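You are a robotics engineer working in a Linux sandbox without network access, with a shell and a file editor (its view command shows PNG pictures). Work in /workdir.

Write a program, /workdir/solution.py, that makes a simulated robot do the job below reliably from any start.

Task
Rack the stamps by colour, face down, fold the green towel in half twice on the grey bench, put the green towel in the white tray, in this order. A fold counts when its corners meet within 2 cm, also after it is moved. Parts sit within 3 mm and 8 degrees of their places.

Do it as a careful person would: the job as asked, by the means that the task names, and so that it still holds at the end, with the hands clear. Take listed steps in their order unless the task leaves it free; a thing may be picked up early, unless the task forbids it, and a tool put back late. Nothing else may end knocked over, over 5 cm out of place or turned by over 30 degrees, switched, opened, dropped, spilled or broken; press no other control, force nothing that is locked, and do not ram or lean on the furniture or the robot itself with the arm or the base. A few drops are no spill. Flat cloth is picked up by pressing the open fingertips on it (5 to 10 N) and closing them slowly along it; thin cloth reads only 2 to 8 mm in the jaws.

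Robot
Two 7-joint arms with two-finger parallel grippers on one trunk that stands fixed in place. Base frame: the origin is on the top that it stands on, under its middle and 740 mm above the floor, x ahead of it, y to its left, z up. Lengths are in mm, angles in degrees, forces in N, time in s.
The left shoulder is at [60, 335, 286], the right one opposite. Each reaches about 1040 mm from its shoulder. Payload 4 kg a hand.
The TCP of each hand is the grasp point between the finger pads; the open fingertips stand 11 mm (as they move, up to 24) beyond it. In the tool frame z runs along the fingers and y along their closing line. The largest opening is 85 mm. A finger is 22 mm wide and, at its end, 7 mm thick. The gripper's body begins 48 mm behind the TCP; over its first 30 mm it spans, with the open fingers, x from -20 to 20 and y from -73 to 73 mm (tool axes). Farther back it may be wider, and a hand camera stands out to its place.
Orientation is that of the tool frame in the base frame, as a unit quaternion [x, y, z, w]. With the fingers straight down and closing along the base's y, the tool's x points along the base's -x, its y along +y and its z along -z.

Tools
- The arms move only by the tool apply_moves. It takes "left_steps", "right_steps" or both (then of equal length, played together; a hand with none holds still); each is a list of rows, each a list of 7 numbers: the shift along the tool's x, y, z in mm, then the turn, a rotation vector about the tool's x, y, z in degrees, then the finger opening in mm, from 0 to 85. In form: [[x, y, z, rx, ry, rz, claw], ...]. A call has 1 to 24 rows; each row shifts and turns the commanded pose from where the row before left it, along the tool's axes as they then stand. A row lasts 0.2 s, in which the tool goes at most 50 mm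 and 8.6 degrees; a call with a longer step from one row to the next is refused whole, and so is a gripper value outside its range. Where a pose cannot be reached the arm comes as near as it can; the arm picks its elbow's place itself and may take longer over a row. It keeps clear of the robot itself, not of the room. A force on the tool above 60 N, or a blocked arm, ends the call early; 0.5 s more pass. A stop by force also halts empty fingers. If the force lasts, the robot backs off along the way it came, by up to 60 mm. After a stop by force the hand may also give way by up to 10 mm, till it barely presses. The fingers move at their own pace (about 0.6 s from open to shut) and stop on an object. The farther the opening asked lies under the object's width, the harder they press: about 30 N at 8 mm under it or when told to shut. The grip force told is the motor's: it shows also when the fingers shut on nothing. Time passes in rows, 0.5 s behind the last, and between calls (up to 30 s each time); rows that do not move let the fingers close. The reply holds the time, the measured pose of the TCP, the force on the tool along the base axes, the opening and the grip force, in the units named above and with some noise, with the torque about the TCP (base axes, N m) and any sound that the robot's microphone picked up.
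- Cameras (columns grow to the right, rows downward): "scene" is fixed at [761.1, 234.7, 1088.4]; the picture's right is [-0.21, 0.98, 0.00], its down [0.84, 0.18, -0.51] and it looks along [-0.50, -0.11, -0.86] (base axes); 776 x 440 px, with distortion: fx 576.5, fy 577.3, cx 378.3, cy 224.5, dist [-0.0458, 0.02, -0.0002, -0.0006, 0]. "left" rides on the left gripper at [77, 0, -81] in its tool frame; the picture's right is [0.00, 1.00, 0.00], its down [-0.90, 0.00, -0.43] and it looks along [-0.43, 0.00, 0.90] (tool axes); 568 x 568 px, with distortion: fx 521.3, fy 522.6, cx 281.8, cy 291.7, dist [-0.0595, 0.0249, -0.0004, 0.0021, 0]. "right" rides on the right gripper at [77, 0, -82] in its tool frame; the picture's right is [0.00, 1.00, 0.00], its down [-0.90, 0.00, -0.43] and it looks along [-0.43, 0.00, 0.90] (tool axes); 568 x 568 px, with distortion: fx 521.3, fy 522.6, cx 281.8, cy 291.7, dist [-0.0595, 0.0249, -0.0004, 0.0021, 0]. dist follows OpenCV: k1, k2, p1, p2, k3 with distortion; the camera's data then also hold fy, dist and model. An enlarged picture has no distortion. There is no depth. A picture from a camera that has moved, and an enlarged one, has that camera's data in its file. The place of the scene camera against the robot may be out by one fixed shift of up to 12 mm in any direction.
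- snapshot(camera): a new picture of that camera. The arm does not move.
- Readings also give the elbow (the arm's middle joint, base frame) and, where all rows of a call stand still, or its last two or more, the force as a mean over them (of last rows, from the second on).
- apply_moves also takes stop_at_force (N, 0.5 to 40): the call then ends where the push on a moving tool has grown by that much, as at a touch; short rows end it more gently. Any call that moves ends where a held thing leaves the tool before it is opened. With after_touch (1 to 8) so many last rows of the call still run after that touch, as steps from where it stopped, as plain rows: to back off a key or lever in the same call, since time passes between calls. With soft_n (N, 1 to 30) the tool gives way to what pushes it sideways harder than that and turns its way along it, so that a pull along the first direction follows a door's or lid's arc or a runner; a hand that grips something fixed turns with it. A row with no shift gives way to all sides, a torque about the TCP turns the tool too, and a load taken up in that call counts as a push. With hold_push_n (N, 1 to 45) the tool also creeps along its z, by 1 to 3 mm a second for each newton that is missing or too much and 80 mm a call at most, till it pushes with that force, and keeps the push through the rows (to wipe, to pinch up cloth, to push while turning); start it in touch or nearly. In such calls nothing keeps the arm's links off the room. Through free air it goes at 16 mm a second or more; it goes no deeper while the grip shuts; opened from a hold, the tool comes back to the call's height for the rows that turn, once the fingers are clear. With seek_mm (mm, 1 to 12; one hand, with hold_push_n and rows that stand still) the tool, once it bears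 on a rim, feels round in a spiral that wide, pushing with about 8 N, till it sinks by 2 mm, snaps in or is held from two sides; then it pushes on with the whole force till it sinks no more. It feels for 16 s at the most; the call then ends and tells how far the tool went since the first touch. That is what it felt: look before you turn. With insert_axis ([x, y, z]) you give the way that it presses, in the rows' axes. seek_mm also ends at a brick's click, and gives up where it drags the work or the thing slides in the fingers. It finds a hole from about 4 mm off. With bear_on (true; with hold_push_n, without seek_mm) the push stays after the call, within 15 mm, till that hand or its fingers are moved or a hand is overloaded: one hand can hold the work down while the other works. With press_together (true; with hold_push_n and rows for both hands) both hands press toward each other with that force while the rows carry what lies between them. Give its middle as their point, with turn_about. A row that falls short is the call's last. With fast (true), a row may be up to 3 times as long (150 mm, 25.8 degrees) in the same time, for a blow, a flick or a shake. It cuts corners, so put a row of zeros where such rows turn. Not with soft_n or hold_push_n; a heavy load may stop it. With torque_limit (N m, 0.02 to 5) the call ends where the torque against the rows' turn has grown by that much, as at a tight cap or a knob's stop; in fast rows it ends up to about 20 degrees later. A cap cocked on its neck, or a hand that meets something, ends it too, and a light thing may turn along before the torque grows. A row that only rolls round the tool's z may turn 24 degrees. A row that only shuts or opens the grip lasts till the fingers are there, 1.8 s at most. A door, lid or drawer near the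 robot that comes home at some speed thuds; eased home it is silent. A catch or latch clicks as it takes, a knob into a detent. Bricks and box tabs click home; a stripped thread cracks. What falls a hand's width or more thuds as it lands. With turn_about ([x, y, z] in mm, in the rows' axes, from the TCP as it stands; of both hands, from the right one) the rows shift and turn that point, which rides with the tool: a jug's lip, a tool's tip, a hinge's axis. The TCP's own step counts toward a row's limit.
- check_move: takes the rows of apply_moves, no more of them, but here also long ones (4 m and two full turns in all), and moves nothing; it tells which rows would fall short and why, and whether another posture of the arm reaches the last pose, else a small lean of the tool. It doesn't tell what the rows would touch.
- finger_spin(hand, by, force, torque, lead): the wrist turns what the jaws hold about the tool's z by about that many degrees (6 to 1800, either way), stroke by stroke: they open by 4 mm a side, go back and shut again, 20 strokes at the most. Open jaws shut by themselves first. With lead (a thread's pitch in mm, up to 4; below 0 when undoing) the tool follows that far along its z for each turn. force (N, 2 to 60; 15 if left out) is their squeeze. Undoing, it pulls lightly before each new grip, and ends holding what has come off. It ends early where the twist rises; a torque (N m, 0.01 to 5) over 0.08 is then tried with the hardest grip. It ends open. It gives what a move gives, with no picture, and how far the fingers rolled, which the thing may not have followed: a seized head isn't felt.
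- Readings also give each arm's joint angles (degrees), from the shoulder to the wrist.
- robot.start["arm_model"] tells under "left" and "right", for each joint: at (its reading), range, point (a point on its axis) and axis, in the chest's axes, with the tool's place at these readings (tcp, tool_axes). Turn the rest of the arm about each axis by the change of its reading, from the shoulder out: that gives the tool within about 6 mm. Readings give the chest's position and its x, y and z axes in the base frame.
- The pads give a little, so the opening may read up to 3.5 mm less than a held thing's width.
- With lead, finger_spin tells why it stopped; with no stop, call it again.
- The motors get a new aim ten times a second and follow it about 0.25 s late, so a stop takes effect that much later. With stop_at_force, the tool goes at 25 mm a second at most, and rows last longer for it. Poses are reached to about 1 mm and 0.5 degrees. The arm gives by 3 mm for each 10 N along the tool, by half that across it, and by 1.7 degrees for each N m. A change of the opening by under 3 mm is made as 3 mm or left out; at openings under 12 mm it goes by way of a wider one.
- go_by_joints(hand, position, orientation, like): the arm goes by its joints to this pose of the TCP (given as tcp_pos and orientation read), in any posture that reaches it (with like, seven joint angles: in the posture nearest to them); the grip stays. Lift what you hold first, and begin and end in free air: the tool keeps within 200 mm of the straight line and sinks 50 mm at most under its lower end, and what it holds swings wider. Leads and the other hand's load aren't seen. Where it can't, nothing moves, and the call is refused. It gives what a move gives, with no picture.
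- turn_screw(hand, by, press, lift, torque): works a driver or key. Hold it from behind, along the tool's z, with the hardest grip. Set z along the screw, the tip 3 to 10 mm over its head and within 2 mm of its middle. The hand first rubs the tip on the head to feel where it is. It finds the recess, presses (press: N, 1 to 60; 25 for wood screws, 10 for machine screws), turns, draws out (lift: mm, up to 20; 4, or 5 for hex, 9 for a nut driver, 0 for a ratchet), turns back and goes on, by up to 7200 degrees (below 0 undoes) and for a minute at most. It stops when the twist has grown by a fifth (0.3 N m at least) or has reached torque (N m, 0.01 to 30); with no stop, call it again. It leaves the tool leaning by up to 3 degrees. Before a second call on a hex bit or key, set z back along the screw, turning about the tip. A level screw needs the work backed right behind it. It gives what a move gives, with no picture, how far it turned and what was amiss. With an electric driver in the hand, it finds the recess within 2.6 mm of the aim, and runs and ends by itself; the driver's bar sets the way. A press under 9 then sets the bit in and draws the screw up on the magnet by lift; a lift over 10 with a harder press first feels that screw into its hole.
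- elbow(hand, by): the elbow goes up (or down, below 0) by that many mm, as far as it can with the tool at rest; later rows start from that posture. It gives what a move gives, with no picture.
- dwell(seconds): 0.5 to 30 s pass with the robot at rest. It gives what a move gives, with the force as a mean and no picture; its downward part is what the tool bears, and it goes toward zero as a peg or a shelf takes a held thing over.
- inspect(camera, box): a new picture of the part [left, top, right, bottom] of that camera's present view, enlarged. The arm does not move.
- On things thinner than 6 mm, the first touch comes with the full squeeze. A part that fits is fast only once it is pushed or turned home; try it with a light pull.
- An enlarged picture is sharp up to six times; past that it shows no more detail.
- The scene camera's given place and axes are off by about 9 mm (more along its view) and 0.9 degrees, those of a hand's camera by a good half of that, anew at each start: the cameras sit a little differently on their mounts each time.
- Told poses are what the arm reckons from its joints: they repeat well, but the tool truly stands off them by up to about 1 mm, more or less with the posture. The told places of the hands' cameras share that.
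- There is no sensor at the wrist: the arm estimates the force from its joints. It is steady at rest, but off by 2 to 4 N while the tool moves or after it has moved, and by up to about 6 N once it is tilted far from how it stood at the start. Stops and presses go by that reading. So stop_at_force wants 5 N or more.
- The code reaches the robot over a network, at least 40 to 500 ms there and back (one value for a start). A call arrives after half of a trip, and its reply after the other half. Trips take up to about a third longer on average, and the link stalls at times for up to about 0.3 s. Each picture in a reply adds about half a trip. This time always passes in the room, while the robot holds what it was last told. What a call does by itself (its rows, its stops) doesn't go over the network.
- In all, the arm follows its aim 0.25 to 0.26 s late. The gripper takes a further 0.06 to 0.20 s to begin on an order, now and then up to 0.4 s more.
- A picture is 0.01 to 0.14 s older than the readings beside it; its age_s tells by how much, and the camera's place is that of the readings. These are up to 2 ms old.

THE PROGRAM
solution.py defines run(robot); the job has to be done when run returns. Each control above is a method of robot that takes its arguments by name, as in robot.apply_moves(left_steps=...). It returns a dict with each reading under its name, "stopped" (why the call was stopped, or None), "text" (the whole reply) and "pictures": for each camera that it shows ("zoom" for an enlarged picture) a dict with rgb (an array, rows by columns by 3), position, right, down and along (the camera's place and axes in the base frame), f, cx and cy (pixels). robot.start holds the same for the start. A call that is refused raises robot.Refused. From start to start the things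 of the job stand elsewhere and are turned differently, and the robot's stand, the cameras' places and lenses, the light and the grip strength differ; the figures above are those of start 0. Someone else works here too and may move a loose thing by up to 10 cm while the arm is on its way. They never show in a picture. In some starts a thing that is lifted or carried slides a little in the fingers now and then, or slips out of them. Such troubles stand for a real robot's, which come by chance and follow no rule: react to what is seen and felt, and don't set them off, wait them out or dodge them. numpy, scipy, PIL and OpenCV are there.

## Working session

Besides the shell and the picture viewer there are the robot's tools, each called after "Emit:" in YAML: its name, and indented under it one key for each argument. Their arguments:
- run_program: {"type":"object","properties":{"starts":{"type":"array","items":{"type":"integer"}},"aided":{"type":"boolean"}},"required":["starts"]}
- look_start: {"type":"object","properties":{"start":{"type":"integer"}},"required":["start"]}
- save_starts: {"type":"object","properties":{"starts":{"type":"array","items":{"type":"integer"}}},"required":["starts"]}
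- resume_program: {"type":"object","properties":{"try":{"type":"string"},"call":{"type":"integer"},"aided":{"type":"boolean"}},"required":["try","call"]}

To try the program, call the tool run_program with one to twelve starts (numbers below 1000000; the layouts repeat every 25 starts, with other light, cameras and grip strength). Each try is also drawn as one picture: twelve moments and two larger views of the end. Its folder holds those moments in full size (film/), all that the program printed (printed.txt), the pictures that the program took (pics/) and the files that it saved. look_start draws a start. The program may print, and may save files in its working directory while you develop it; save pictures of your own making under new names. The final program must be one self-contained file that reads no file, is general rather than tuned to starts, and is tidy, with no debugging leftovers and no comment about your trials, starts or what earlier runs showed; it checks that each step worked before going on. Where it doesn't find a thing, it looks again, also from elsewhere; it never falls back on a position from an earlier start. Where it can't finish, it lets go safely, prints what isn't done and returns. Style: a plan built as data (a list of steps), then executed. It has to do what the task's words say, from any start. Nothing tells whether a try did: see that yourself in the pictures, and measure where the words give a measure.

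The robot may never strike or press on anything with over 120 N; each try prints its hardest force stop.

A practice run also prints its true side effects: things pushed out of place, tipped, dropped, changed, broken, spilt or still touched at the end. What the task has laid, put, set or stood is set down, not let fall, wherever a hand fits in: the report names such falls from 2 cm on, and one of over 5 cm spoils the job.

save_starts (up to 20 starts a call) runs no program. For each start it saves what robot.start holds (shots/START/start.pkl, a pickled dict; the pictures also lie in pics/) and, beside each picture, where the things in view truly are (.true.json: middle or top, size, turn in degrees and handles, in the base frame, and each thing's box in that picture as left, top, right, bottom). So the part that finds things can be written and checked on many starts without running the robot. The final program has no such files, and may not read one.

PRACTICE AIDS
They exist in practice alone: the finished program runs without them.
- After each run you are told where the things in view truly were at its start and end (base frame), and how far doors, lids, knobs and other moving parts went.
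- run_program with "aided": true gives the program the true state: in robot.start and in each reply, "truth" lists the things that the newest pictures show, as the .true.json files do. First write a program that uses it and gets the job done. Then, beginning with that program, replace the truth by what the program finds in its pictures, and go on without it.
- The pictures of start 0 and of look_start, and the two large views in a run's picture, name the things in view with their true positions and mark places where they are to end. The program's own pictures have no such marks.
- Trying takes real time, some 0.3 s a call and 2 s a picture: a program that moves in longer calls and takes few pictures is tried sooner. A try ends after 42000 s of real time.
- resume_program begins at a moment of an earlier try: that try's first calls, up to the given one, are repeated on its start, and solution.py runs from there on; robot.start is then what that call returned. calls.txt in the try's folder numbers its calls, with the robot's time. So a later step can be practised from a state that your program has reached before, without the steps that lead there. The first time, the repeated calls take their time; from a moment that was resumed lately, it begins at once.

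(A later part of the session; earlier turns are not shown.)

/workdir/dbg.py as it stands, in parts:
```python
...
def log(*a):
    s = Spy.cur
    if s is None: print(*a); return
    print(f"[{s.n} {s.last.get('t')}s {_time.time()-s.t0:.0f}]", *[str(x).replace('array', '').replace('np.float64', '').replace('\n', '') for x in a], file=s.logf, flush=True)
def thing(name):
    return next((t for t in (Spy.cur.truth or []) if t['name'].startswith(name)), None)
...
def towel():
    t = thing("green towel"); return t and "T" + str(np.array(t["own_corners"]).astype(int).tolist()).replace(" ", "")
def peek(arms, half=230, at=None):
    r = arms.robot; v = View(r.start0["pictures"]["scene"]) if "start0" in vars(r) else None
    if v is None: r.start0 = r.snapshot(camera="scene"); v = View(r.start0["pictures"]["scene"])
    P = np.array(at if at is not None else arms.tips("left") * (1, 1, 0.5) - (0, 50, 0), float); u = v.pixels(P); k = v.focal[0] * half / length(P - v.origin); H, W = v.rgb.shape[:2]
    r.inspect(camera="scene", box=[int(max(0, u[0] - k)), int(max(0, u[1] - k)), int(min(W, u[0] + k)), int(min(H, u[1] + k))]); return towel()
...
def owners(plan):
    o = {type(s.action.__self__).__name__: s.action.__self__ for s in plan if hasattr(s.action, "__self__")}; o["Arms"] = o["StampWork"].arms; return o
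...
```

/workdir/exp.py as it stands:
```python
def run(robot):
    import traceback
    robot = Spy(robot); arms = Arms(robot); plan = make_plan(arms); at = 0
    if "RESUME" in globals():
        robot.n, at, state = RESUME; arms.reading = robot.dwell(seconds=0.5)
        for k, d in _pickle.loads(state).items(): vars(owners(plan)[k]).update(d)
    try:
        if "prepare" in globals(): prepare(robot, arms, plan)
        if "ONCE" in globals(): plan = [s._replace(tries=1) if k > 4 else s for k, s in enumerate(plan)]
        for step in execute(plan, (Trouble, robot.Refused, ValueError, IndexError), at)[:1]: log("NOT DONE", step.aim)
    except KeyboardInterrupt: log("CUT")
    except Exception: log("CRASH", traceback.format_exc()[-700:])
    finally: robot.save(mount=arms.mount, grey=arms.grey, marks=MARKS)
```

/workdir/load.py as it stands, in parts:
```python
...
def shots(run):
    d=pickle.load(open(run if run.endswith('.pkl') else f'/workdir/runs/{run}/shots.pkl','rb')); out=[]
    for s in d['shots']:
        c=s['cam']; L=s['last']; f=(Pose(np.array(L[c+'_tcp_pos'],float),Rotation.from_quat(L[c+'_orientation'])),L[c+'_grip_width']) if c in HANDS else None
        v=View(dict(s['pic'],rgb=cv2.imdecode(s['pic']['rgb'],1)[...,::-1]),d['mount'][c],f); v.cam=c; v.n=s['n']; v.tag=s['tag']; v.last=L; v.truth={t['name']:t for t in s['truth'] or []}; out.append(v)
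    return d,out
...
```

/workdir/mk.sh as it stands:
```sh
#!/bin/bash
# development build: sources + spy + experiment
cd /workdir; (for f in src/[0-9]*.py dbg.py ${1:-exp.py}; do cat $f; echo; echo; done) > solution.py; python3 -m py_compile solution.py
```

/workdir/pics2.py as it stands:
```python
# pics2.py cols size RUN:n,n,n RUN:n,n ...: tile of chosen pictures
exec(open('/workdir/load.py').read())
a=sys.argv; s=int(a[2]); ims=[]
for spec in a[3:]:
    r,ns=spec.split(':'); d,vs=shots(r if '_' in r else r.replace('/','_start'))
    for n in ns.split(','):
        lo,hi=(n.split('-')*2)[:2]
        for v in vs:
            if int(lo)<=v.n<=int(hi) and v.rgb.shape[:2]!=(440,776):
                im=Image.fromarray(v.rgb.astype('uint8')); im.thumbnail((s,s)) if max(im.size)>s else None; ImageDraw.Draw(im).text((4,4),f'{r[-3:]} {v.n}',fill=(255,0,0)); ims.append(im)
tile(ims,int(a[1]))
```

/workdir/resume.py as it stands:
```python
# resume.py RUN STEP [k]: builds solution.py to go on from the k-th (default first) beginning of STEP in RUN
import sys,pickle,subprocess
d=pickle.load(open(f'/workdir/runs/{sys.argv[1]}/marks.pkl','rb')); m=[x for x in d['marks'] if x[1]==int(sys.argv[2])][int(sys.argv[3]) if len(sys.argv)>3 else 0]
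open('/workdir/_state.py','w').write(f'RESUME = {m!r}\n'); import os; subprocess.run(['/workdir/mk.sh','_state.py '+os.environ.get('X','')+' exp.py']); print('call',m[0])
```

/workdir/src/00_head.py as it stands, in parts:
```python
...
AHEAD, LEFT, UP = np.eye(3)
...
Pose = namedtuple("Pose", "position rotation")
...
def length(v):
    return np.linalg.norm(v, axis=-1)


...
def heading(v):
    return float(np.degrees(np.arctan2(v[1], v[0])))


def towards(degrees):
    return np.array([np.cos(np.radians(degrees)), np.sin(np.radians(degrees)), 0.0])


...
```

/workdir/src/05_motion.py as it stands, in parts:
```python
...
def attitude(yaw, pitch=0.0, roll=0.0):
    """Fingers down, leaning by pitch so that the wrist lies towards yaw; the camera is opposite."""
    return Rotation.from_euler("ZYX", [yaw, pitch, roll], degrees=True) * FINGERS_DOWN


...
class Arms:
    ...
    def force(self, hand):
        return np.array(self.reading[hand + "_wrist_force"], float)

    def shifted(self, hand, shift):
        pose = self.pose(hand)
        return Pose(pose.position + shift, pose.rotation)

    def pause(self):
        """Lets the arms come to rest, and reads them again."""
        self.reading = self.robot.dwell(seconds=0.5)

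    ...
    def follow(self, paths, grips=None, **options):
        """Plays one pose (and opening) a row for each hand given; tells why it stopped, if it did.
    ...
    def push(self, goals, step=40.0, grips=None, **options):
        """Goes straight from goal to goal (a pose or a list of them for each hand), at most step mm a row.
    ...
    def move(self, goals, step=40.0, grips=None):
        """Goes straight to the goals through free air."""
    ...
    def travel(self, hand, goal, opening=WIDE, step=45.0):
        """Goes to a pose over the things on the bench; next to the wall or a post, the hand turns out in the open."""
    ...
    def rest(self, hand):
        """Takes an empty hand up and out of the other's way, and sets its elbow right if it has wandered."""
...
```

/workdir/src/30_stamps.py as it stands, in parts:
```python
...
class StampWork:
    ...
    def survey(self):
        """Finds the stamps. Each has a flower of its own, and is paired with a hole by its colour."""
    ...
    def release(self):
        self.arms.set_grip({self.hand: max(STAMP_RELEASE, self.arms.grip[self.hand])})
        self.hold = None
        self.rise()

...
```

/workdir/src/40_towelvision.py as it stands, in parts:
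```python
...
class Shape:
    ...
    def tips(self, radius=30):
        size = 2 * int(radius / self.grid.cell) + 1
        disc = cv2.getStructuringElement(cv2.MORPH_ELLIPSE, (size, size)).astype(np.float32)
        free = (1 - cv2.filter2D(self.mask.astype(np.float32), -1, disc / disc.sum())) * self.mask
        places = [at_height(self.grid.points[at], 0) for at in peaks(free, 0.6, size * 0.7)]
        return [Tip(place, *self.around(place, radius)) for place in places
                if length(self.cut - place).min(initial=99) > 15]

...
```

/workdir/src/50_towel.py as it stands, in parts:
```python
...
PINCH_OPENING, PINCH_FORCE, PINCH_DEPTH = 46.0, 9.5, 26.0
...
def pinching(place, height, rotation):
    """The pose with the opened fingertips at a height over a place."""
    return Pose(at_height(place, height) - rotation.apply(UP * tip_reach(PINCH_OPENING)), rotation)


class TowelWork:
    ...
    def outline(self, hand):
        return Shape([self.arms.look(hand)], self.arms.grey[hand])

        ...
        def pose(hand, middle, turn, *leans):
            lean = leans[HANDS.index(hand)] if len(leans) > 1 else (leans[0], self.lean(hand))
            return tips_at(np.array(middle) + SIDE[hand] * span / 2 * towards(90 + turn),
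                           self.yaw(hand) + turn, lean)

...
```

View /workdir/view/a.png

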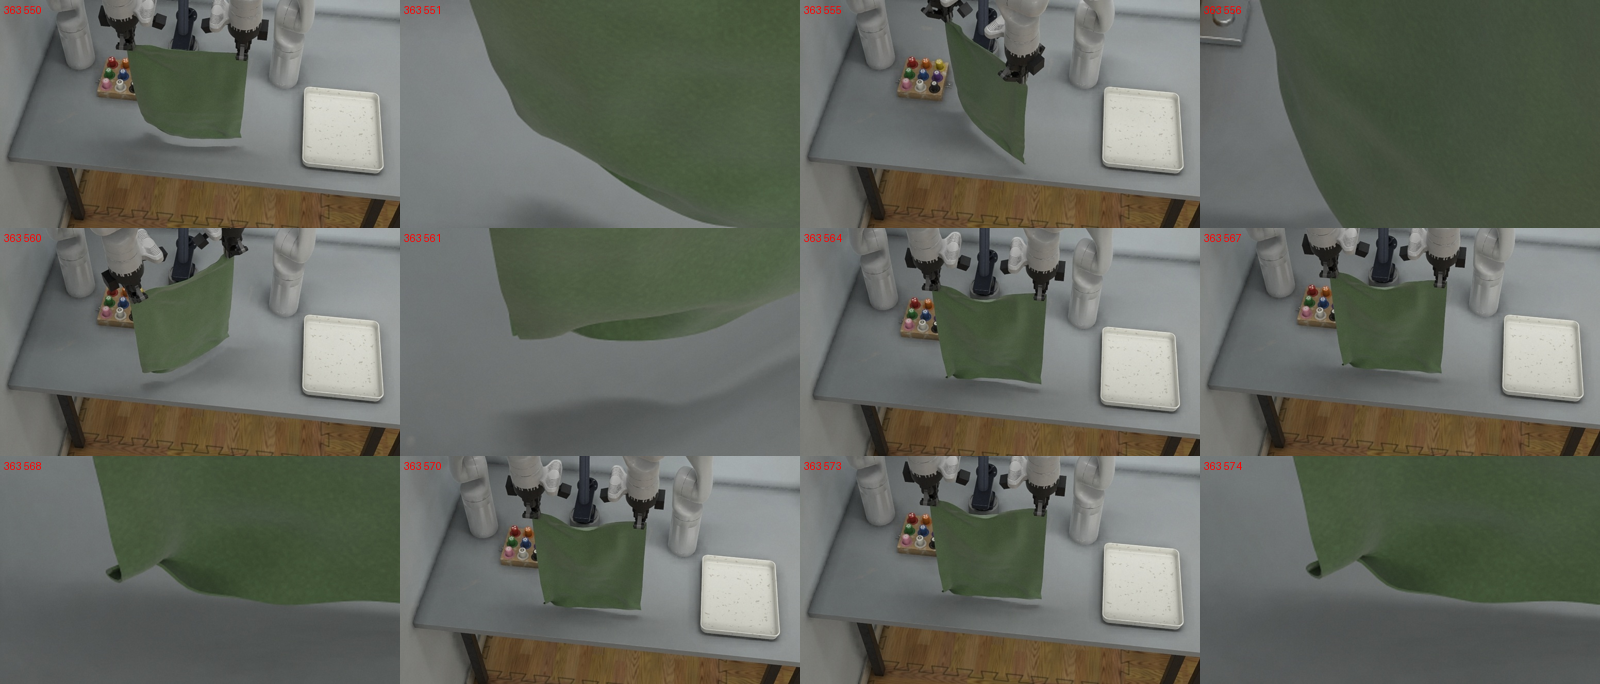

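```bash
cd /workdir && python3 - <<'EOF'
import pickle,cv2,numpy as np
d=pickle.load(open('runs/073_start363/shots.pkl','rb'))
ims=[]
for s in d['shots']:
    if s['n'] in (561,568,574):
        im=cv2.imdecode(s['pic']['rgb'],1); print(im.shape); 
        t=[x for x in s['truth'] if x['name'].startswith('green towel')][0]; print(t)
        H,W=im.shape[:2]
        c=im[int(H*.25):int(H*.75),int(W*.2):int(W*.6)]
        c=cv2.resize(c,None,fx=2,fy=2,interpolation=cv2.INTER_CUBIC).astype(float)
        c=np.clip((c-10)*2.0,0,255).astype('uint8'); ims.append(c)
h=min(i.shape[0] for i in ims); cv2.imwrite('view/a.png',np.hstack([i[:h] for i in ims]))
EOF
```

```text
(443, 776, 3)
{'name': 'green towel', 'centre': [347.0, 64.0, 238.0], 'corners': [[238.0, 164.0, 49.0], [398.0, -60.0, 72.0], [446.0, -51.0, 436.0], [254.0, 176.0, 407.0]], 'top_z': 440.0, 'own_corners': [[446.0, -51.0, 436.0], [258.0, 174.0, 440.0], [238.0, 164.0, 49.0], [412.0, -56.0, 76.0]], 'lies_open': 0.09}
(443, 776, 3)
{'name': 'green towel', 'centre': [352.0, 73.0, 226.0], 'corners': [[350.0, 217.0, 395.0], [351.0, -73.0, 411.0], [382.0, -62.0, 68.0], [363.0, 220.0, 48.0]], 'top_z': 428.0, 'own_corners': [[354.0, -71.0, 428.0], [353.0, 216.0, 428.0], [354.0, 219.0, 35.0], [382.0, -62.0, 68.0]], 'lies_open': 0.08}
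(443, 776, 3)
{'name': 'green towel', 'centre': [350.0, 72.0, 226.0], 'corners': [[345.0, 218.0, 35.0], [350.0, -74.0, 344.0], [374.0, -64.0, 67.0], [355.0, 219.0, 46.0]], 'top_z': 428.0, 'own_corners': [[353.0, -71.0, 428.0], [353.0, 216.0, 427.0], [345.0, 218.0, 35.0], [374.0, -64.0, 67.0]], 'lies_open': 0.08}
```

View /workdir/view/a.png

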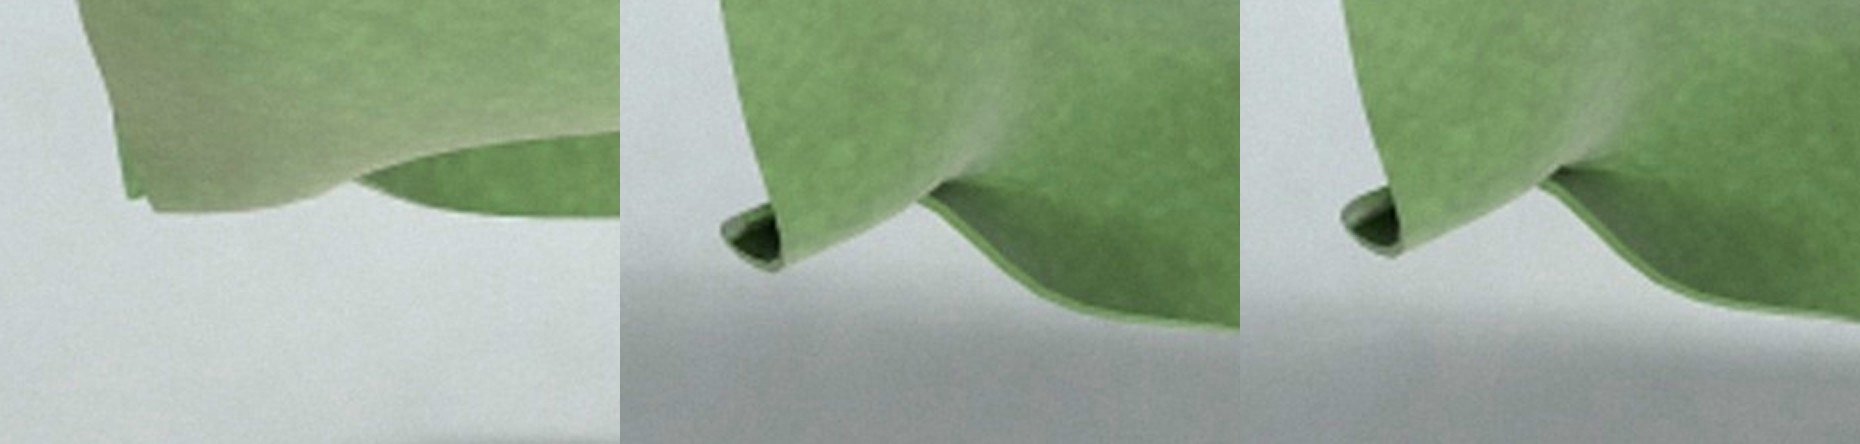

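```bash
cd /workdir && cat t_first.py; cat lv.sh; for r in 071_start363 071_start392 071_start355 070_start342; do echo == $r; ./lv.sh $r 'pinch|shut|hold|TROUBLE|ends |triangle|stretched' 170 | head -42; done
```

```text
import glob,re,sys,json,numpy as np
num=lambda s:[float(x) for x in re.findall(r'-?\d+\.?\d*',s.replace('int64',''))]
rows=[]
for f in sorted(sum((glob.glob(f'/workdir/runs/{p}*/log.txt') for p in sys.argv[1:]),[])):
    tips=[];L=open(f).read().split('\n'); s=None; pin=[]
    for l in L:
        if ']   tip' in l and s is None: tips.append(num(l.split('tip')[1]))
        if '] pinch' in l:
            T=np.array(json.loads(l.split('T')[-1])); d=lambda t:np.linalg.norm(T-t[:3],axis=1); v=num(l.split('pinch')[1].split('T')[0])
            cur=f'{l.split("pinch ")[1][0]}{d(v).argmin()}/{d(v).min():.0f}/{v[4]:.0f}'
            if s is None: s=' '.join(f'[c{d(t).argmin()} off{d(t).min():.0f} y{t[1]:.0f} f{t[3]:.0f} a{t[4]:.0f}]' for t in sorted(tips,key=lambda t:t[3]+t[4])[:2])
        if ']   shut' in l: pin.append(cur+f'={num(l)[-1]:.1f}')
    if s is None: continue
    cyc=sum('STEP 5 ' in l for l in L); st=int(f.split('start')[1][:3])
    fo=[l for l in L if '] fold T' in l]; m=''
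    if fo:
        T=np.array(json.loads(fo[-1].split('T')[-1])); m=round(max(np.linalg.norm(a-b) for a in T for b in T))
    rows.append((st%25,f'{st%25:2d} {st} cyc{cyc} d{m} {s} | '+' '.join(pin[:5])))
for r in sorted(rows): print(r[1])
#!/bin/bash
# lv.sh RUNPREFIX pattern [width]: terse log lines
for f in /workdir/runs/$1*/log.txt; do echo "== ${f:14:12}"; grep -E "\] +($2|TROUBLE|CRASH|NOT DONE)" $f | grep -v "force on the tool changed" | sed -E 's/np.int64//g; s/[()]//g; s/ +/ /g; s/([0-9]{2})\.[0-9]*/\1/g; s/([0-9]\.[0-9])[0-9]+/\1/g; s/^\[([0-9]+) [^]]*\]/\1/; s/ ?, 0\. ?\]/]/g; s/\[ /[/g; s/ ,/,/g; s/, /,/g'"; s/'left': //; s/'right': //" | cut -c1-${3:-170}; done
== 071_start363
== 071_start363
300 pinch right [120 15 0.] 52 111 231 -10 T[[291,185,1],[193,156,1],[12,123,1],[120,16,1]]
303 shut [1.2 0.3 9.7] [-3.0 0.8 3.5] 8.4
305 hold [3.6]
320 pinch left [228 26 0.] -123 112 129 0 T[[205,-64,1],[201,19,9],[271,-316,1],[305,-294,122]]
323 shut [-2. -1.8 9.8] [-0.9 -2.3 3.6] 8.0
330 hold [4.0]
339 pinch right [281 69 0.] 74 116 259 0 T[[160,398,1],[309,459,143],[226,146,1],[317,86,4]]
342 shut [2. -2.4 9.5] [0.8 2.1 1.5] 2.8
346 hold [4.0,2.8]
347 stretched 341 428 [-0.4 -5.1 -2.4] [1.4 1.8 1.6]
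347 hold [4.0,2.8]
353 hold [4.0,2.8]
363 triangle left [386 207 0.] 189 T[[386,206,7],[217,298,32],[394,-17,1],[241,-135,1]]
368 pinch right [388 207 0.] -158 90 23 10 T[[387,206,8],[215,301,23],[394,-16,1],[240,-134,1]]
371 shut [1.5 -0.1 11] [-1.3 1.1 1.9] 3.6
374 stretched 169 181 [0.8 -2.3 -3.7] [-0.6 1.7 -0.5]
374 hold [4.0,2.4]
375 hold [4.0,2.4]
375 hold [4.0,2.4]
376 hold [4.0,2.4]
377 TROUBLE spread the towel the left hand did not get to [185 157 195]
383 hold [3.6]
392 pinch right [308 77 0.] 152 109 333 0 T[[167,396,3],[302,462,144],[220,154,1],[308,76,1]]
395 shut [1.4 2.4 10] [1.4 3.6 2.8] 7.2
399 hold [3.6,2.8]
400 stretched 347 428 [0.3 -6.1 -1.5] [0.5 3.9 0.1]
400 hold [3.6,3.2]
406 hold [3.6,3.2]
416 triangle left [315 190 0.] 139 T[[315,188,8],[210,300,32],[341,-3,1],[239,-143,7]]
416 TROUBLE take the towel by a short side the towel's short side does not lie free
440 pinch right [341 -2. 0.] 166 99 345 0 T[[317,183,10],[265,278,17],[341,-3,1],[239,-143,7]]
443 shut [1.5 -1.1 10 ] [1. 0.8 1.5] 2.4
446 hold [2.4]
461 pinch left [252 17 0.] -97 80 75 0 T[[188,-97,21],[252,14,9],[305,-301,136],[253,-144,21]]
464 shut [-3.2 0.3 8.3] [-0.4 -2.0 1.4] 2.4
471 hold [2.4]
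480 pinch right [310 37 0.] 100 91 283 0 T[[252,280,7],[310,449,147],[183,172,1],[307,44,17]]
483 shut [1.4 0.9 12] [0.6 2.9 1.5] 2.0
487 hold [2.4,1.6]
488 stretched 371 430 [-0.9 -3.8 -2.1] [0.2 0.7 1.6]
488 hold [2.4,1.6]
== 071_start392
== 071_start392
293 pinch right [130 43 0.] 87 120 278 0 T[[318,251,1],[208,225,1],[61,228,9],[128,68,1]]
296 shut [2.3 -1.5 10] [1.5 1.4 2.4] 8.0
299 hold [2.4]
314 pinch left [275 82 0.] -104 107 75 0 T[[122,-4,1],[275,84,1],[214,-159,48],[331,-292,51]]
317 shut [0.3 1.7 10] [0.4 -2.0 1.8] 2.4
320 hold [2.0,2.4]
321 stretched 323 428 [-0.1 -4.9 -0.6] [0.1 2.4 -0.1]
321 hold [2.0,2.4]
327 hold [2.0,2.4]
337 triangle left [424 174 0.] 239 T[[426,175,1],[199,300,1],[210,41,1],[239,-162,6]]
341 pinch right [426 175 0.] -162 90 18 0 T[[426,175,1],[196,293,1],[210,41,1],[239,-162,6]]
344 shut [-0.5 -2. 10] [-0.1 3.0 1.6] 6.4
347 stretched 219 233 [1.5 -2.6 -0.1] [-2.4 1.3 -0.2]
347 hold [2.0,2.4]
348 hold [2.0,2.4]
348 hold [2.0,2.4]
349 hold [2.0,2.4]
350 hold [1.6,2.4]
353 TROUBLE spread the towel the towel does not lie flat
359 hold [1.6]
368 pinch right [260 30 0.] 74 91 251 0 T[[198,268,1],[290,466,113],[182,164,1],[260,30,1]]
371 shut [0.2 -1.8 12] [0.6 1.2 1.5] 1.2
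374 TROUBLE take the towel by a short side stopped in row 6 right hand: the held thing left the tool; the commanded pose is now the measured one
390 pinch right [231 50 0.] 21 101 206 0 T[[299,69,20],[306,-115,1],[280,16,1],[437,72,1]]
393 shut [0.1 -0.5 10] [1.3 0.6 3.7] 4.0
395 hold [3.6]
410 pinch left [217 -43 0.] -63 81 80 10 T[[217,-47,16],[292,-247,16],[310,-305,1],[236,-51,4]]
413 shut [1.5 1.5 10] [0.7 -3.5 2.5] 3.6
420 hold [3.6]
429 pinch right [308 169 0.] 113 90 293 0 T[[309,451,142],[152,318,4],[194,243,20],[312,454,146]]
432 shut [0.1 0.8 8.9] [1.5 3.4 1.8] 6.4
438 hold [2.4]
453 pinch left [202 38 0.] -77 49 103 0 T[[202,35,10],[214,-182,4],[246,-262,64],[350,-33,28]]
456 shut [-0.9 0.4 10] [-0.0 -1.3 0.5] 6.8
467 hold [3.2]
476 pinch right [236 105 0.] 67 110 242 0 T[[308,465,146],[232,257,4],[351,166,7],[92,221,1]]
479 shut [1.8 -2. 12 ] [1.8 1.8 2.6] 6.8
485 hold [2.0]
501 pinch left [299 68 0.] -87 44 88 0 T[[299,64,12],[300,-101,27],[298,-306,16],[238,-23,1]]
504 shut [-0.2 1.5 10] [-0.5 -1.2 0.7] 6.4
511 TROUBLE take the opposite corner the towel does not hang open
== 071_start355
== 071_start355
298 pinch right [110 51 0.] 41 131 209 -10 T[[296,192,1],[171,183,1],[41,182,1],[108,52,1]]
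301 shut [0.4 2.8 11 ] [-3.2 2.2 3.7] 8.4
303 hold [2.9]
318 pinch left [136 -41 0.] -28 91 104 0 T[[224,-28,1],[138,-44,8],[244,-204,26],[319,-301,126]]
321 shut [3.4 0.4 10] [0.2 -2.0 1.5] 2.5
328 hold [2.5]
337 pinch right [342 99 0.] 139 89 302 0 T[[287,343,9],[309,460,144],[153,202,1],[330,145,1]]
340 shut [-1.7 -0.5 9.3] [-1.6 1.0 0.5] 12
347 hold [10]
360 pinch left [295 79 0.] -88 70 86 0 T[[228,28,17],[290,68,1],[256,-213,1],[295,-291,100]]
363 shut [-1.2 -0.1 7.8] [-0.6 -0.7 1.5] 12
370 hold [12]
379 pinch right [272 94 0.] 101 121 276 0 T[[253,271,1],[303,464,142],[167,179,2],[242,108,1]]
382 shut [0.1 0.7 6.6] [0.6 2.1 3.1] 5.5
388 hold [2.9]
403 pinch left [252 46 0.] -106 88 73 0 T[[190,13,1],[252,41,13],[284,-202,49],[308,-288,110]]
406 shut [-1.8 -0.1 8.4] [-1.3 -1.5 2.8 ] 0.0
413 pinch left [272 38 0.] -114 82 73 0 T[[210,11,1],[273,36,9],[281,-207,47],[308,-289,110]]
416 shut [-2.9 0.3 9.8] [0.0 0.0 3.2] 3.2
423 TROUBLE take the opposite corner the towel does not hang open
424 TROUBLE take the opposite corner stopped in row 15 left hand: the held thing left the tool; the commanded pose is now the measured one
436 pinch right [438 -93 0.] 176 90 356 0 T[[403,111,1],[423,59,14],[438,-93,4],[295,-148,7]]
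439 shut [1.2 -0.5 10] [1.1 0.3 1.8] 4.4
442 hold [2.5]
457 pinch left [354 148 0.] -110 47 69 0 T[[353,144,13],[202,-11,1],[300,-300,132],[211,-71,13]]
460 shut [-0.2 -0.9 0.2] [1.3 0.2 1.4] 35
463 hold [1.5,2.5]
464 stretched 390 430 [0.9 -0.1 -0.9] [-0.7 2.1 -0.8]
464 hold [1.5,2.5]
470 hold [1.5,2.5]
480 triangle left [428 135 0.] 262 T[[214,302,29],[417,135,20],[239,-175,1],[413,33,15]]
485 pinch right [429 136 0.] -178 126 4.7 0 T[[211,303,22],[416,136,20],[238,-172,1],[412,36,15]]
488 shut [0.4 1.7 9.3] [0.9 4.1 2.1] 6.1
490 stretched 238 238 [2.9 -1.9 -0.5] [-2.7 2.5 -1.2]
490 hold [1.5,2.5]
491 hold [1.5,2.1]
491 hold [1.5,2.1]
492 hold [1.5,2.1]
493 hold [1.5,2.1]
496 TROUBLE spread the towel the towel does not lie flat
501 hold [2.1]
== 070_start342
== 070_start342
298 pinch right [129 44 0.] 85 123 265 0 T[[318,251,1],[208,225,1],[61,228,9],[128,68,1]]
301 shut [2.3 -1.9 10] [0.8 1.3 2.2] 6.5
303 hold [3.5]
318 pinch left [271 67 0.] -54 129 121 0 T[[233,26,1],[294,44,1],[189,-203,31],[285,-250,109]]
321 shut [2.1 0.7 11 ] [2.2 -0.7 3.2] 6.8
328 hold [2.5]
337 pinch right [354 88 0.] 135 80 314 0 T[[204,303,1],[285,441,108],[147,219,2],[345,133,1]]
340 shut [1.5 2.8 10] [1.5 4.5 0.9] 7.2
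347 hold [2.8]
362 pinch left [244 91 0.] -98 110 80 0 T[[249,42,11],[244,91,1],[324,-133,3],[288,-271,109]]
365 shut [0.6 0.5 11] [1.0 -0.8 1.9 ] 0.0
372 pinch left [243 90 0.] -102 92 81 0 T[[257,36,7],[242,91,1],[325,-135,2],[288,-271,110]]
375 shut [1.6 1. 10] [0.4 -1.0 2.1] 2.5
379 hold [2.5,2.8]
380 stretched 333 428 [0.2 -2.4 1. ] [0.6 4.4 -0.2]
380 hold [2.5,2.8]
386 hold [2.5,2.8]
395 triangle right [404 -35 0.] 207 T[[403,136,1],[212,266,6],[406,-38,1],[218,-132,1]]
399 pinch left [405 -37 0.] 171 95 352 0 T[[403,136,1],[212,266,6],[406,-38,1],[215,-127,5]]
402 shut [-0.6 -1. 11] [1.4 -2.5 2.2] 2.5
406 stretched 187 209 [-0.3 -0.8 0.8] [2.8 2.3 -0.3]
406 hold [2.5,2.8]
410 hold [2.5,2.8]
410 hold [2.5,2.8]
411 hold [2.5,2.8]
412 hold [2.5,2.8]
415 TROUBLE spread the towel the towel does not lie flat
420 hold [2.8]
435 pinch left [258 101 0.] -96 91 81 0 T[[203,30,2],[258,101,1],[283,-249,9],[296,-269,109]]
438 shut [0.1 0.5 13 ] [0.6 -1.4 1.9] 2.0
441 hold [2.0,2.8]
442 stretched 346 429 [0.9 -1.9 0.4] [1.2 2.6 -0.3]
442 hold [2.0,2.8]
448 hold [2.0,2.8]
457 triangle right [407 -41 0.] 207 T[[404,122,1],[213,248,1],[409,-43,1],[213,-131,1]]
461 pinch left [409 -43 0.] 170 106 378 20 T[[404,122,1],[213,248,1],[410,-42,1],[211,-125,7]]
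464 shut [0.8 1.1 11] [-2.6 -1.8 4.9] 8.0
467 stretched 184 205 [-1.6 -0.8 0.3] [3.2 1.9 0.4]
467 hold [2.5,2.8]
471 hold [2.5,2.8]
471 hold [2.5,2.8]
```

```bash
cd /workdir && cat > t_def.py <<'EOF'
import glob,re,sys,json,numpy as np
num=lambda s:[float(x) for x in re.findall(r'-?\d+\.?\d*',s.replace('int64',''))]
rows=[]
for f in sorted(sum((glob.glob(f'/workdir/runs/{p}*/log.txt') for p in sys.argv[1:]),[])):
    L=open(f).read().split('\n'); ev=[]; step=0
    for l in L:
        if '] STEP ' in l: step=int(l.split('STEP ')[1].split()[0])
        if '] pinch' in l and 'T[' in l:
            T=np.array(json.loads(l.split('T')[-1])); v=num(l.split('pinch')[1].split('T')[0]); d=np.linalg.norm(T-v[:3],axis=1); k=d.argmin()
            cur=(k,f'{k}/{d.min():.0f}/{v[4]:.0f}')
        if ']   shut' in l and cur[0]%2: ev.append(cur[1]+f'={num(l)[-1]:.1f}')
        if '] ends' in l and 'T[' in l and step==11:
            T=np.array(json.loads(l.split('T')[-1])); v=num(l.split('ends')[1].split('T')[0]); o=[]
            for e in (v[:3],v[3:6]):
                d=np.linalg.norm(T-e,axis=1); k=d.argmin()
                if k%2: o.append(f'<{k}:{d.min():.0f}z{T[k][2]}>')
            ev+=o
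    st=int(f.split('start')[1][:3])
    if ev: rows.append((st%25,f'{st%25:2d} {st} '+' '.join(ev)[:200]))
for r in sorted(rows): print(r[1])
EOF
python3 t_def.py 064 067 069 070 071
```

```text
 0 300 3/1/100=2.0 1/1/108=2.0 <1:1z1>
 0 325 3/2/101=3.7 1/2/104=1.9 1/5/93=1.9 <1:3z3>
 1 301 3/2/104=0.0 3/2/92=2.5 1/2/108=0.0 1/2/87=2.5 <1:16z5>
 1 326 3/1/105=1.2 3/43/121=8.4 1/1/105=0.0 1/1/92=2.4 <1:1z1>
 1 351 3/2/104=0.0 3/1/90=3.5 1/3/107=2.0 3/11/85=2.0 1/6/75=34.8 3/2/88=2.4 1/1/101=5.3 3/1/91=2.9 1/32/90=4.4 3/1/90=0.0 3/1/87=2.4 1/84/104=2.9 3/1/88=2.4 1/90/112=12.3 3/15/62=2.0 1/89/106=6.8 3/1/102=2.
 2 302 3/63/134=3.3 3/62/105=9.6 1/11/103=2.1 3/17/92=1.5 3/36/98=6.0 3/37/119=2.1 1/3/94=2.1 1/1/97=0.0 1/2/90=3.6 <1:1z1>
 2 327 3/62/132=1.2 1/1/109=6.0 3/4/118=2.8 1/5/95=0.0 1/6/88=9.2 <1:5z5>
 2 352 3/66/134=1.3 3/55/124=8.5 1/2/107=0.0 1/2/83=2.3 1/2/91=6.8 1/2/97=2.0 3/41/136=7.2 3/37/131=11.2 <3:32z13> 3/26/100=6.8 <3:30z24> <3:34z21> 3/2/119=0.0 3/2/94=8.5 <3:7z5>
 3 303 3/1/100=16.8 3/1/99=6.0 3/55/111=10.8 1/6/110=3.6 3/79/116=8.0 1/12/92=2.0 <1:1z1>
 3 328 3/2/98=1.9 1/2/103=1.9 <1:1z1>
 4 304 3/2/102=0.8 3/1/97=6.7 3/8/93=2.0 3/2/97=1.7 3/2/100=0.0 3/2/85=2.5 1/18/98=0.0 1/16/89=2.5 <3:11z10>
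 4 329 3/2/105=1.6 1/2/106=0.0 1/1/82=2.4 <1:1z1>
 4 354 3/1/103=2.0 1/69/118=7.3 3/17/120=10.9 1/16/90=3.1 3/22/78=12.3 <3:1z1>
 5 305 3/2/131=7.6 1/60/104=13.2 3/2/98=1.6 3/73/103=4.0 1/2/102=0.0 1/2/87=2.4 3/82/85=2.4 <3:1z1>
 5 330 3/2/129=10.8 1/35/41=1.6 <1:7z6>
 5 355 3/2/131=8.4 1/9/92=2.5 3/48/89=12.0 1/12/70=12.0 3/33/121=5.5 1/14/88=0.0 1/9/82=3.2 1/24/127=6.1 3/12/76=38.4 <3:3z1> <3:7z1> 3/6/115=4.0 1/157/87=4.4 3/12/110=3.6 3/13/102=2.5 1/25/124=3.6 <3:2z1>
 6 306 3/1/114=0.0 3/1/106=10.1 1/2/109=2.1 <1:9z8>
 6 331 3/1/114=5.2 1/2/106=2.4 3/45/92=2.0 1/2/105=0.0 1/2/93=2.4 <1:16z5> <3:2z1>
 6 356 3/2/113=0.0 3/1/94=2.9 1/1/104=2.2 <1:3z3>
 7 307 1/8/105=4.8 <3:8z7>
 7 332 1/2/105=1.9 3/3/109=12.7 <3:1z1>
 8 308 1/13/98=1.7 3/1/100=0.0 3/1/85=2.4 1/3/94=0.0 1/5/83=2.4 <1:2z1>
 8 333 3/2/96=0.0 3/2/82=5.2 <3:1z1>
 9 309 1/1/104=2.0 <1:1z1>
 9 334 1/2/105=2.8 <1:12z10>
 9 359 3/1/105=0.0 3/1/83=11.3 1/59/99=2.4 3/10/89=38.4 1/22/92=11.3 <3:2z1>
10 310 3/2/108=10.5 <3:2z2> 1/14/100=4.3 3/76/100=3.9 <3:13z11>
10 335 3/1/110=2.8 1/1/104=2.0 1/1/99=1.5 <1:2z1>
11 311 1/2/104=0.0 1/2/81=11.5 3/6/108=4.3 3/2/94=0.0 3/2/88=2.4 <3:2z1>
11 336 1/2/103=0.0 1/2/83=3.2 <1:1z1>
12 312 3/2/106=0.0 3/2/86=2.4 1/51/100=2.9 <1:14z13>
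12 337 3/2/105=0.0 3/1/83=2.3 1/2/113=1.7 1/10/84=2.1 <1:2z2>
13 313 3/2/109=3.2 1/35/115=6.5 3/4/94=4.1 1/72/99=5.6 3/41/102=2.4 1/117/97=6.0 1/8/102=3.2 <3:2z1>
13 363 3/1/111=8.4 1/29/112=8.0 3/40/116=2.8 3/1/110=7.2 1/9/81=2.4 3/19/91=2.0 <3:23z13> <3:23z14> 3/21/92=6.8 1/1/97=2.0 3/39/56=5.6 <3:24z18> <3:24z18> 1/3/93=0.0 1/1/84=6.0 <3:16z2> <1:4z3> 3/215/103=6.8
14 314 3/1/102=0.0 3/2/84=2.5 1/2/98=0.0 1/1/87=2.5 3/40/117=5.3 1/1/92=1.6 1/2/112=3.7 3/1/88=12.1 1/1/101=4.0 3/92/116=5.9 <1:1z1>
14 339 3/2/105=0.0 3/2/88=2.4 1/1/108=2.0 <1:2z1>
15 315 3/2/105=0.0 3/1/87=2.5 1/2/110=2.0 <1:1z1>
15 340 3/2/105=0.0 3/2/86=3.7 1/1/108=0.0 1/2/89=2.4 3/1/96=5.1 <1:2z1>
16 316 3/35/89=2.6 1/6/126=6.3 3/1/107=0.0 3/2/85=3.6 <1:2z1>
16 341 3/32/92=3.6 1/2/113=4.8 3/37/114=4.4 1/4/98=1.5 3/69/98=3.2 <1:5z4>
16 366 3/35/89=5.3 1/2/107=4.8 3/1/104=0.0 3/1/89=2.3 <3:2z1>
17 317 3/25/121=5.9 1/27/95=1.5 1/2/93=0.0 1/2/87=4.4 <1:12z3> <1:16z2> 1/18/137=4.8 <1:14z1> 1/18/135=0.0 1/17/122=2.2 <1:16z7> <1:14z6> 3/13/129=1.9 1/17/125=5.2 <1:16z6> <3:13z11> 3/12/131=1.9 <1:15z6> <1
17 342 3/24/124=6.5 1/33/129=6.8 3/46/81=7.2 1/1/111=0.0 1/2/93=2.5 1/1/91=2.0 3/2/108=0.0 3/2/88=2.5 <3:19z6> <3:18z6> 3/15/95=6.0 1/2/96=0.0 1/1/88=2.5 <3:17z6> <3:19z6> 3/17/93=6.0 1/12/96=0.0 1/11/80=5.2
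17 367 3/27/122=7.4 1/34/105=5.9 <1:2z1>
17 392 3/25/121=8.0 1/2/108=2.4 3/1/92=1.2 1/2/100=5.6 1/2/89=5.6 <1:15z6> 3/6/90=0.0 3/5/81=6.8 <1:17z7>
18 318 3/1/102=0.0 3/2/86=5.1 1/1/101=0.0 1/2/89=2.4 3/3/94=0.0 3/4/85=3.3 <1:3z2>
18 343 3/1/103=0.0 3/1/89=4.4 1/1/101=0.0 1/2/87=3.6 3/39/100=4.0 <1:1z1>
19 319 3/1/105=0.0 3/2/85=3.5 1/9/103=2.0 3/12/103=5.3 1/6/94=5.3 1/4/85=2.4 <1:2z2>
19 344 3/1/102=1.7 3/1/83=2.3 1/11/101=1.7 1/3/95=3.5 <1:2z1>
20 320 3/1/105=0.0 3/1/85=6.0 1/2/104=2.1 3/2/103=0.0 3/3/86=6.0 <3:1z1>
20 345 3/1/104=1.2 1/15/128=12.0 3/1/103=10.8 <1:2z1>
20 370 3/1/106=0.0 3/1/84=4.7 1/2/109=1.9 <1:1z1>
21 321 3/44/126=6.4 3/23/129=2.4 3/1/92=0.0 3/1/85=4.8 <3:9z8> 3/213/119=7.2 1/24/111=7.2 3/121/119=6.0 1/25/98=0.0 1/11/81=2.4 3/14/104=0.0 3/22/113=2.4 <3:6z5>
21 346 3/43/126=6.1 1/2/106=2.2 3/2/107=2.2 <3:2z1>
22 322 3/31/110=4.5 1/1/113=4.5 <1:5z5>
22 347 3/30/108=4.1 1/1/120=2.4 3/53/125=4.4 <1:2z1>
23 323 3/2/101=2.3 1/1/106=6.1 1/2/95=2.3 3/13/85=35.9 1/16/81=3.1 <1:15z4> <3:2z1> 3/162/98=6.1 1/17/94=6.3 3/50/85=10.5 <1:17z5> <3:3z2>
23 348 3/2/102=2.3 1/3/105=2.0 <1:2z2>
24 324 3/2/102=6.4 3/2/87=2.4 <3:2z1>
```

```bash
cd /workdir && cat > t_sk2.py <<'EOF'
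import glob,re,sys,json,numpy as np,collections
num=lambda s:[float(x) for x in re.findall(r'-?\d+\.?\d*',s.replace('int64',''))]
R=[]
for f in sorted(glob.glob('/workdir/runs/0[4567]*/log.txt')):
    L=open(f).read().split('\n'); prev=None
    P=[]
    for l in L:
        if '] pinch' in l and 'T[' in l:
            try:
                T=np.array(json.loads(l.split('T')[-1])); v=num(l.split('pinch')[1].split('T')[0]); d=np.linalg.norm(T-v[:3],axis=1); k=d.argmin()
                P.append(dict(n=int(l[1:].split()[0]),hand=l.split('pinch ')[1][0],k=k,d=d.min(),ang=v[4],skew=(v[5]-v[3]-180+180)%360-180,pitch=v[6],f=f[14:26],z=T[k][2]))
            except Exception as e: pass
        if ']   shut' in l and P: P[-1]['o']=num(l)[-1]; P[-1]['F']=num(l.split('shut')[1])[2]
    for a,b in zip(P,P[1:]+[None]):
        a['fail']=bool(b and b['hand']==a['hand'] and b['n']-a['n']<=8)
        if b: b['retry']=a['fail']
    R+=[p for p in P if 'o' in p]
for nm,kk in (('floppy',1),('stiff',0)):
  for retry in (False,True):
    g=collections.defaultdict(list)
    for p in R:
        if p['k']%2==kk and p['d']<=4 and p.get('retry',False)==retry and 75<p['ang']<116: g[round(abs(p['skew'])/22.5)].append(p)
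    for s in sorted(g):
        o=np.array([p['o'] for p in g[s]]); fl=np.array([p['fail'] for p in g[s]])
        print(nm,'retry' if retry else 'first','skew',s*22.5,'n',len(o),'fail',fl.sum(),'thin',((o<3.1)&~fl).sum(),'mid',((o>=3.1)&(o<5)&~fl).sum(),'thick',((o>=5)&~fl).sum())
EOF
python3 t_sk2.py; cat x1.py; ls runs | tail -40 | tr '\n' ' '
```

```text
floppy first skew 0.0 n 248 fail 0 thin 186 mid 26 thick 36
floppy first skew 22.5 n 17 fail 0 thin 11 mid 2 thick 4
floppy first skew 45.0 n 1 fail 0 thin 0 mid 0 thick 1
floppy first skew 67.5 n 2 fail 0 thin 0 mid 0 thick 2
stiff first skew 0.0 n 182 fail 0 thin 126 mid 32 thick 24
stiff first skew 22.5 n 7 fail 0 thin 2 mid 1 thick 4
stiff first skew 45.0 n 1 fail 0 thin 0 mid 1 thick 0
CYCLES = 12
067_start323 068_start316 069_start324 069_start325 069_start326 069_start327 069_start328 069_start329 069_start330 069_start331 069_start332 069_start333 069_start334 069_start335 070_start336 070_start337 070_start338 070_start339 070_start340 070_start341 070_start342 070_start343 070_start344 070_start345 070_start346 070_start347 071_start348 071_start351 071_start352 071_start354 071_start355 071_start356 071_start359 071_start363 071_start366 071_start367 071_start370 071_start392 072_start363 073_start363 
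```

```bash
cd /workdir; cat > x2.py <<'EOF'
VARIANTS = [(45, 29, 14, 42), (-45, 29, 14, 42), (45, 29, 14, 42), (-45, 29, 14, 42)]
def prepare(robot, arms, plan):
    t = owners(plan)["TowelWork"]; hand = "right"; arms.rest("left"); shape = t.survey(hand)
    for skew, u, v, opening in VARIANTS:
        P = np.array(thing("green towel")["own_corners"][3], float)
        tip = min(shape.tips(), key=lambda tip: length(tip.place - P))
        rotation = attitude(heading(tip.inward) + 180 + skew, 0)
        arms.travel(hand, pinching(tip.place + 26 * tip.inward, 130, rotation), 66)
        tip = min(t.outline(hand).tips(), key=lambda o: length(o.place - tip.place))
        h = heading(tip.inward); s = np.sign(skew) or 1
        spot = tip.place + u * towards(h - 45 * s) + v * towards(h + 45 * s)
        log("pinch", skew, u, v, opening, tip.place, round(h), round(tip.angle), towel())
        arms.move({hand: [pinching(spot, z, rotation) for z in (75, 30, 10)]}, 25, {hand: opening}); arms.pause()
        ramp = np.r_[[opening] * 6, np.arange(opening - 4, 12, -4), 0]
        arms.follow({hand: [Pose(arms.pose(hand).position, rotation)] * len(ramp)}, {hand: ramp}, hold_push_n=PINCH_FORCE + float(np.clip(arms.force(hand)[2], -3, 3)))
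        o = arms.opening(hand)
        r = arms.push({hand: arms.shifted(hand, 90 * UP + 20 * tip.inward)}, 15)
        log("  shut", o, arms.opening(hand), r, peek(arms, 60, arms.tips(hand)))
        arms.push({hand: [pinching(spot - 6 * tip.inward, z, rotation) for z in (40, 18)]}, 15)
        t.release([hand], -15 * tip.inward)
        shape = t.outline(hand)
    P = np.array(thing("green towel")["own_corners"][3], float); tip = min(shape.tips(), key=lambda tip: length(tip.place - P)); log("end", tip.place, tip.angle, towel())
    raise KeyboardInterrupt
EOF
X="x2.py" python3 resume.py 070_start339 5
```

```text
call 309
```

Emit:
resume_program:
  try: "070_start339"
  call: 309
  aided: true

```text
start 339: the program ran to its end; ended at 634 s after 68 calls; force stops 0; side effects: none; picture: runs/074_start339/film.png
truly, at the start (base frame, mm): red clay stamp middle [355.0, -64.0, 25.0], turned -43.0 degrees; orange clay stamp middle [178.0, -294.0, 25.0], turned -168.0 degrees; yellow clay stamp middle [302.0, -68.0, 25.0], turned 75.0 degrees; green clay stamp middle [218.0, -116.0, 25.0], turned 174.0 degrees; blue clay stamp middle [204.0, -59.0, 25.0], turned 80.0 degrees; purple clay stamp middle [341.0, -181.0, 25.0], turned 127.0 degrees; pink clay stamp middle [356.0, -286.0, 25.0], turned -174.0 degrees; white clay stamp middle [231.0, -243.0, 25.0], turned -6.0 degrees; black clay stamp middle [355.0, 6.0, 25.0], turned 54.0 degrees; green towel middle [200.0, 170.0, 17.0], its own corners [[277.0, 265.0, 1.0], [185.0, 202.0, 1.0], [48.0, 164.0, 1.0], [248.0, 22.0, 1.0]], 31% lying open; grey bench top [100.0, 150.0, 0.0], turned 90.0 degrees; towel tray top [250.0, 510.0, 4.0], turned 90.0 degrees
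truly, at the end (base frame, mm): red clay stamp middle [96.0, -214.0, 33.0], turned -88.0 degrees; orange clay stamp middle [96.0, -171.0, 33.0], turned -168.0 degrees; yellow clay stamp middle [96.0, -126.0, 33.0], turned 60.0 degrees; green clay stamp middle [140.0, -215.0, 33.0], turned 171.0 degrees; blue clay stamp middle [140.0, -170.0, 33.0], turned 80.0 degrees; purple clay stamp middle [140.0, -127.0, 33.0], turned 127.0 degrees; pink clay stamp middle [183.0, -214.0, 33.0], turned 110.0 degrees; white clay stamp middle [184.0, -169.0, 33.0], turned -6.0 degrees; black clay stamp middle [184.0, -126.0, 33.0], turned 54.0 degrees; green towel middle [208.0, 138.0, 15.0], its own corners [[278.0, 266.0, 1.0], [185.0, 202.0, 1.0], [53.0, 51.0, 1.0], [250.0, -15.0, 1.0]], 39% lying open; grey bench top [100.0, 150.0, 0.0], turned 90.0 degrees; towel tray top [250.0, 510.0, 4.0], turned 90.0 degrees; white tray middle [250.0, 510.0, 15.0], turned 90.0 degrees
```

```bash
cd /workdir; cat runs/074_start339/log.txt | cut -c1-200; python3 pics2.py 5 330 074/339:309-400
```

```text
[313 499.0s 4] elbow right [32.6, 29.0, 27.7]
[323 518.5s 17] pinch 45 29 14 42 [247.  22.   0.] 119 101 T[[277,265,1],[185,202,1],[48,164,1],[248,22,1]]
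[329 533.3s 46]   shut 4.0 2.4 None T[[277,265,1],[185,202,1],[43,153,8],[245,60,71]]
[338 549.0s 64] pinch -45 29 14 42 [244.  12.   0.] 92 93 T[[277,265,1],[185,202,1],[43,153,6],[245,11,1]]
[343 565.0s 100]   shut 5.2 2.8 None T[[277,265,1],[185,202,1],[47,84,8],[244,54,60]]
[352 580.3s 121] pinch 45 29 14 42 [194. -23.   0.] 101 132 T[[277,265,1],[185,202,1],[48,81,14],[243,2,1]]
[357 595.1s 162]   shut 3.6 2.0 None T[[277,265,1],[185,202,1],[48,67,4],[216,-12,29]]
[366 609.5s 181] pinch -45 29 14 42 [255. -22.   0.] 99 104 T[[277,265,1],[185,202,1],[48,66,1],[257,-22,1]]
[371 625.5s 217]   shut 4.0 2.4 None T[[278,266,1],[185,202,1],[53,52,3],[253,19,69]]
[377 633.8s 230] end [221. -38.   0.] 130.6343772898277 T[[278,266,1],[185,202,1],[53,51,1],[250,-15,1]]
[377 633.8s 230] CUT
```

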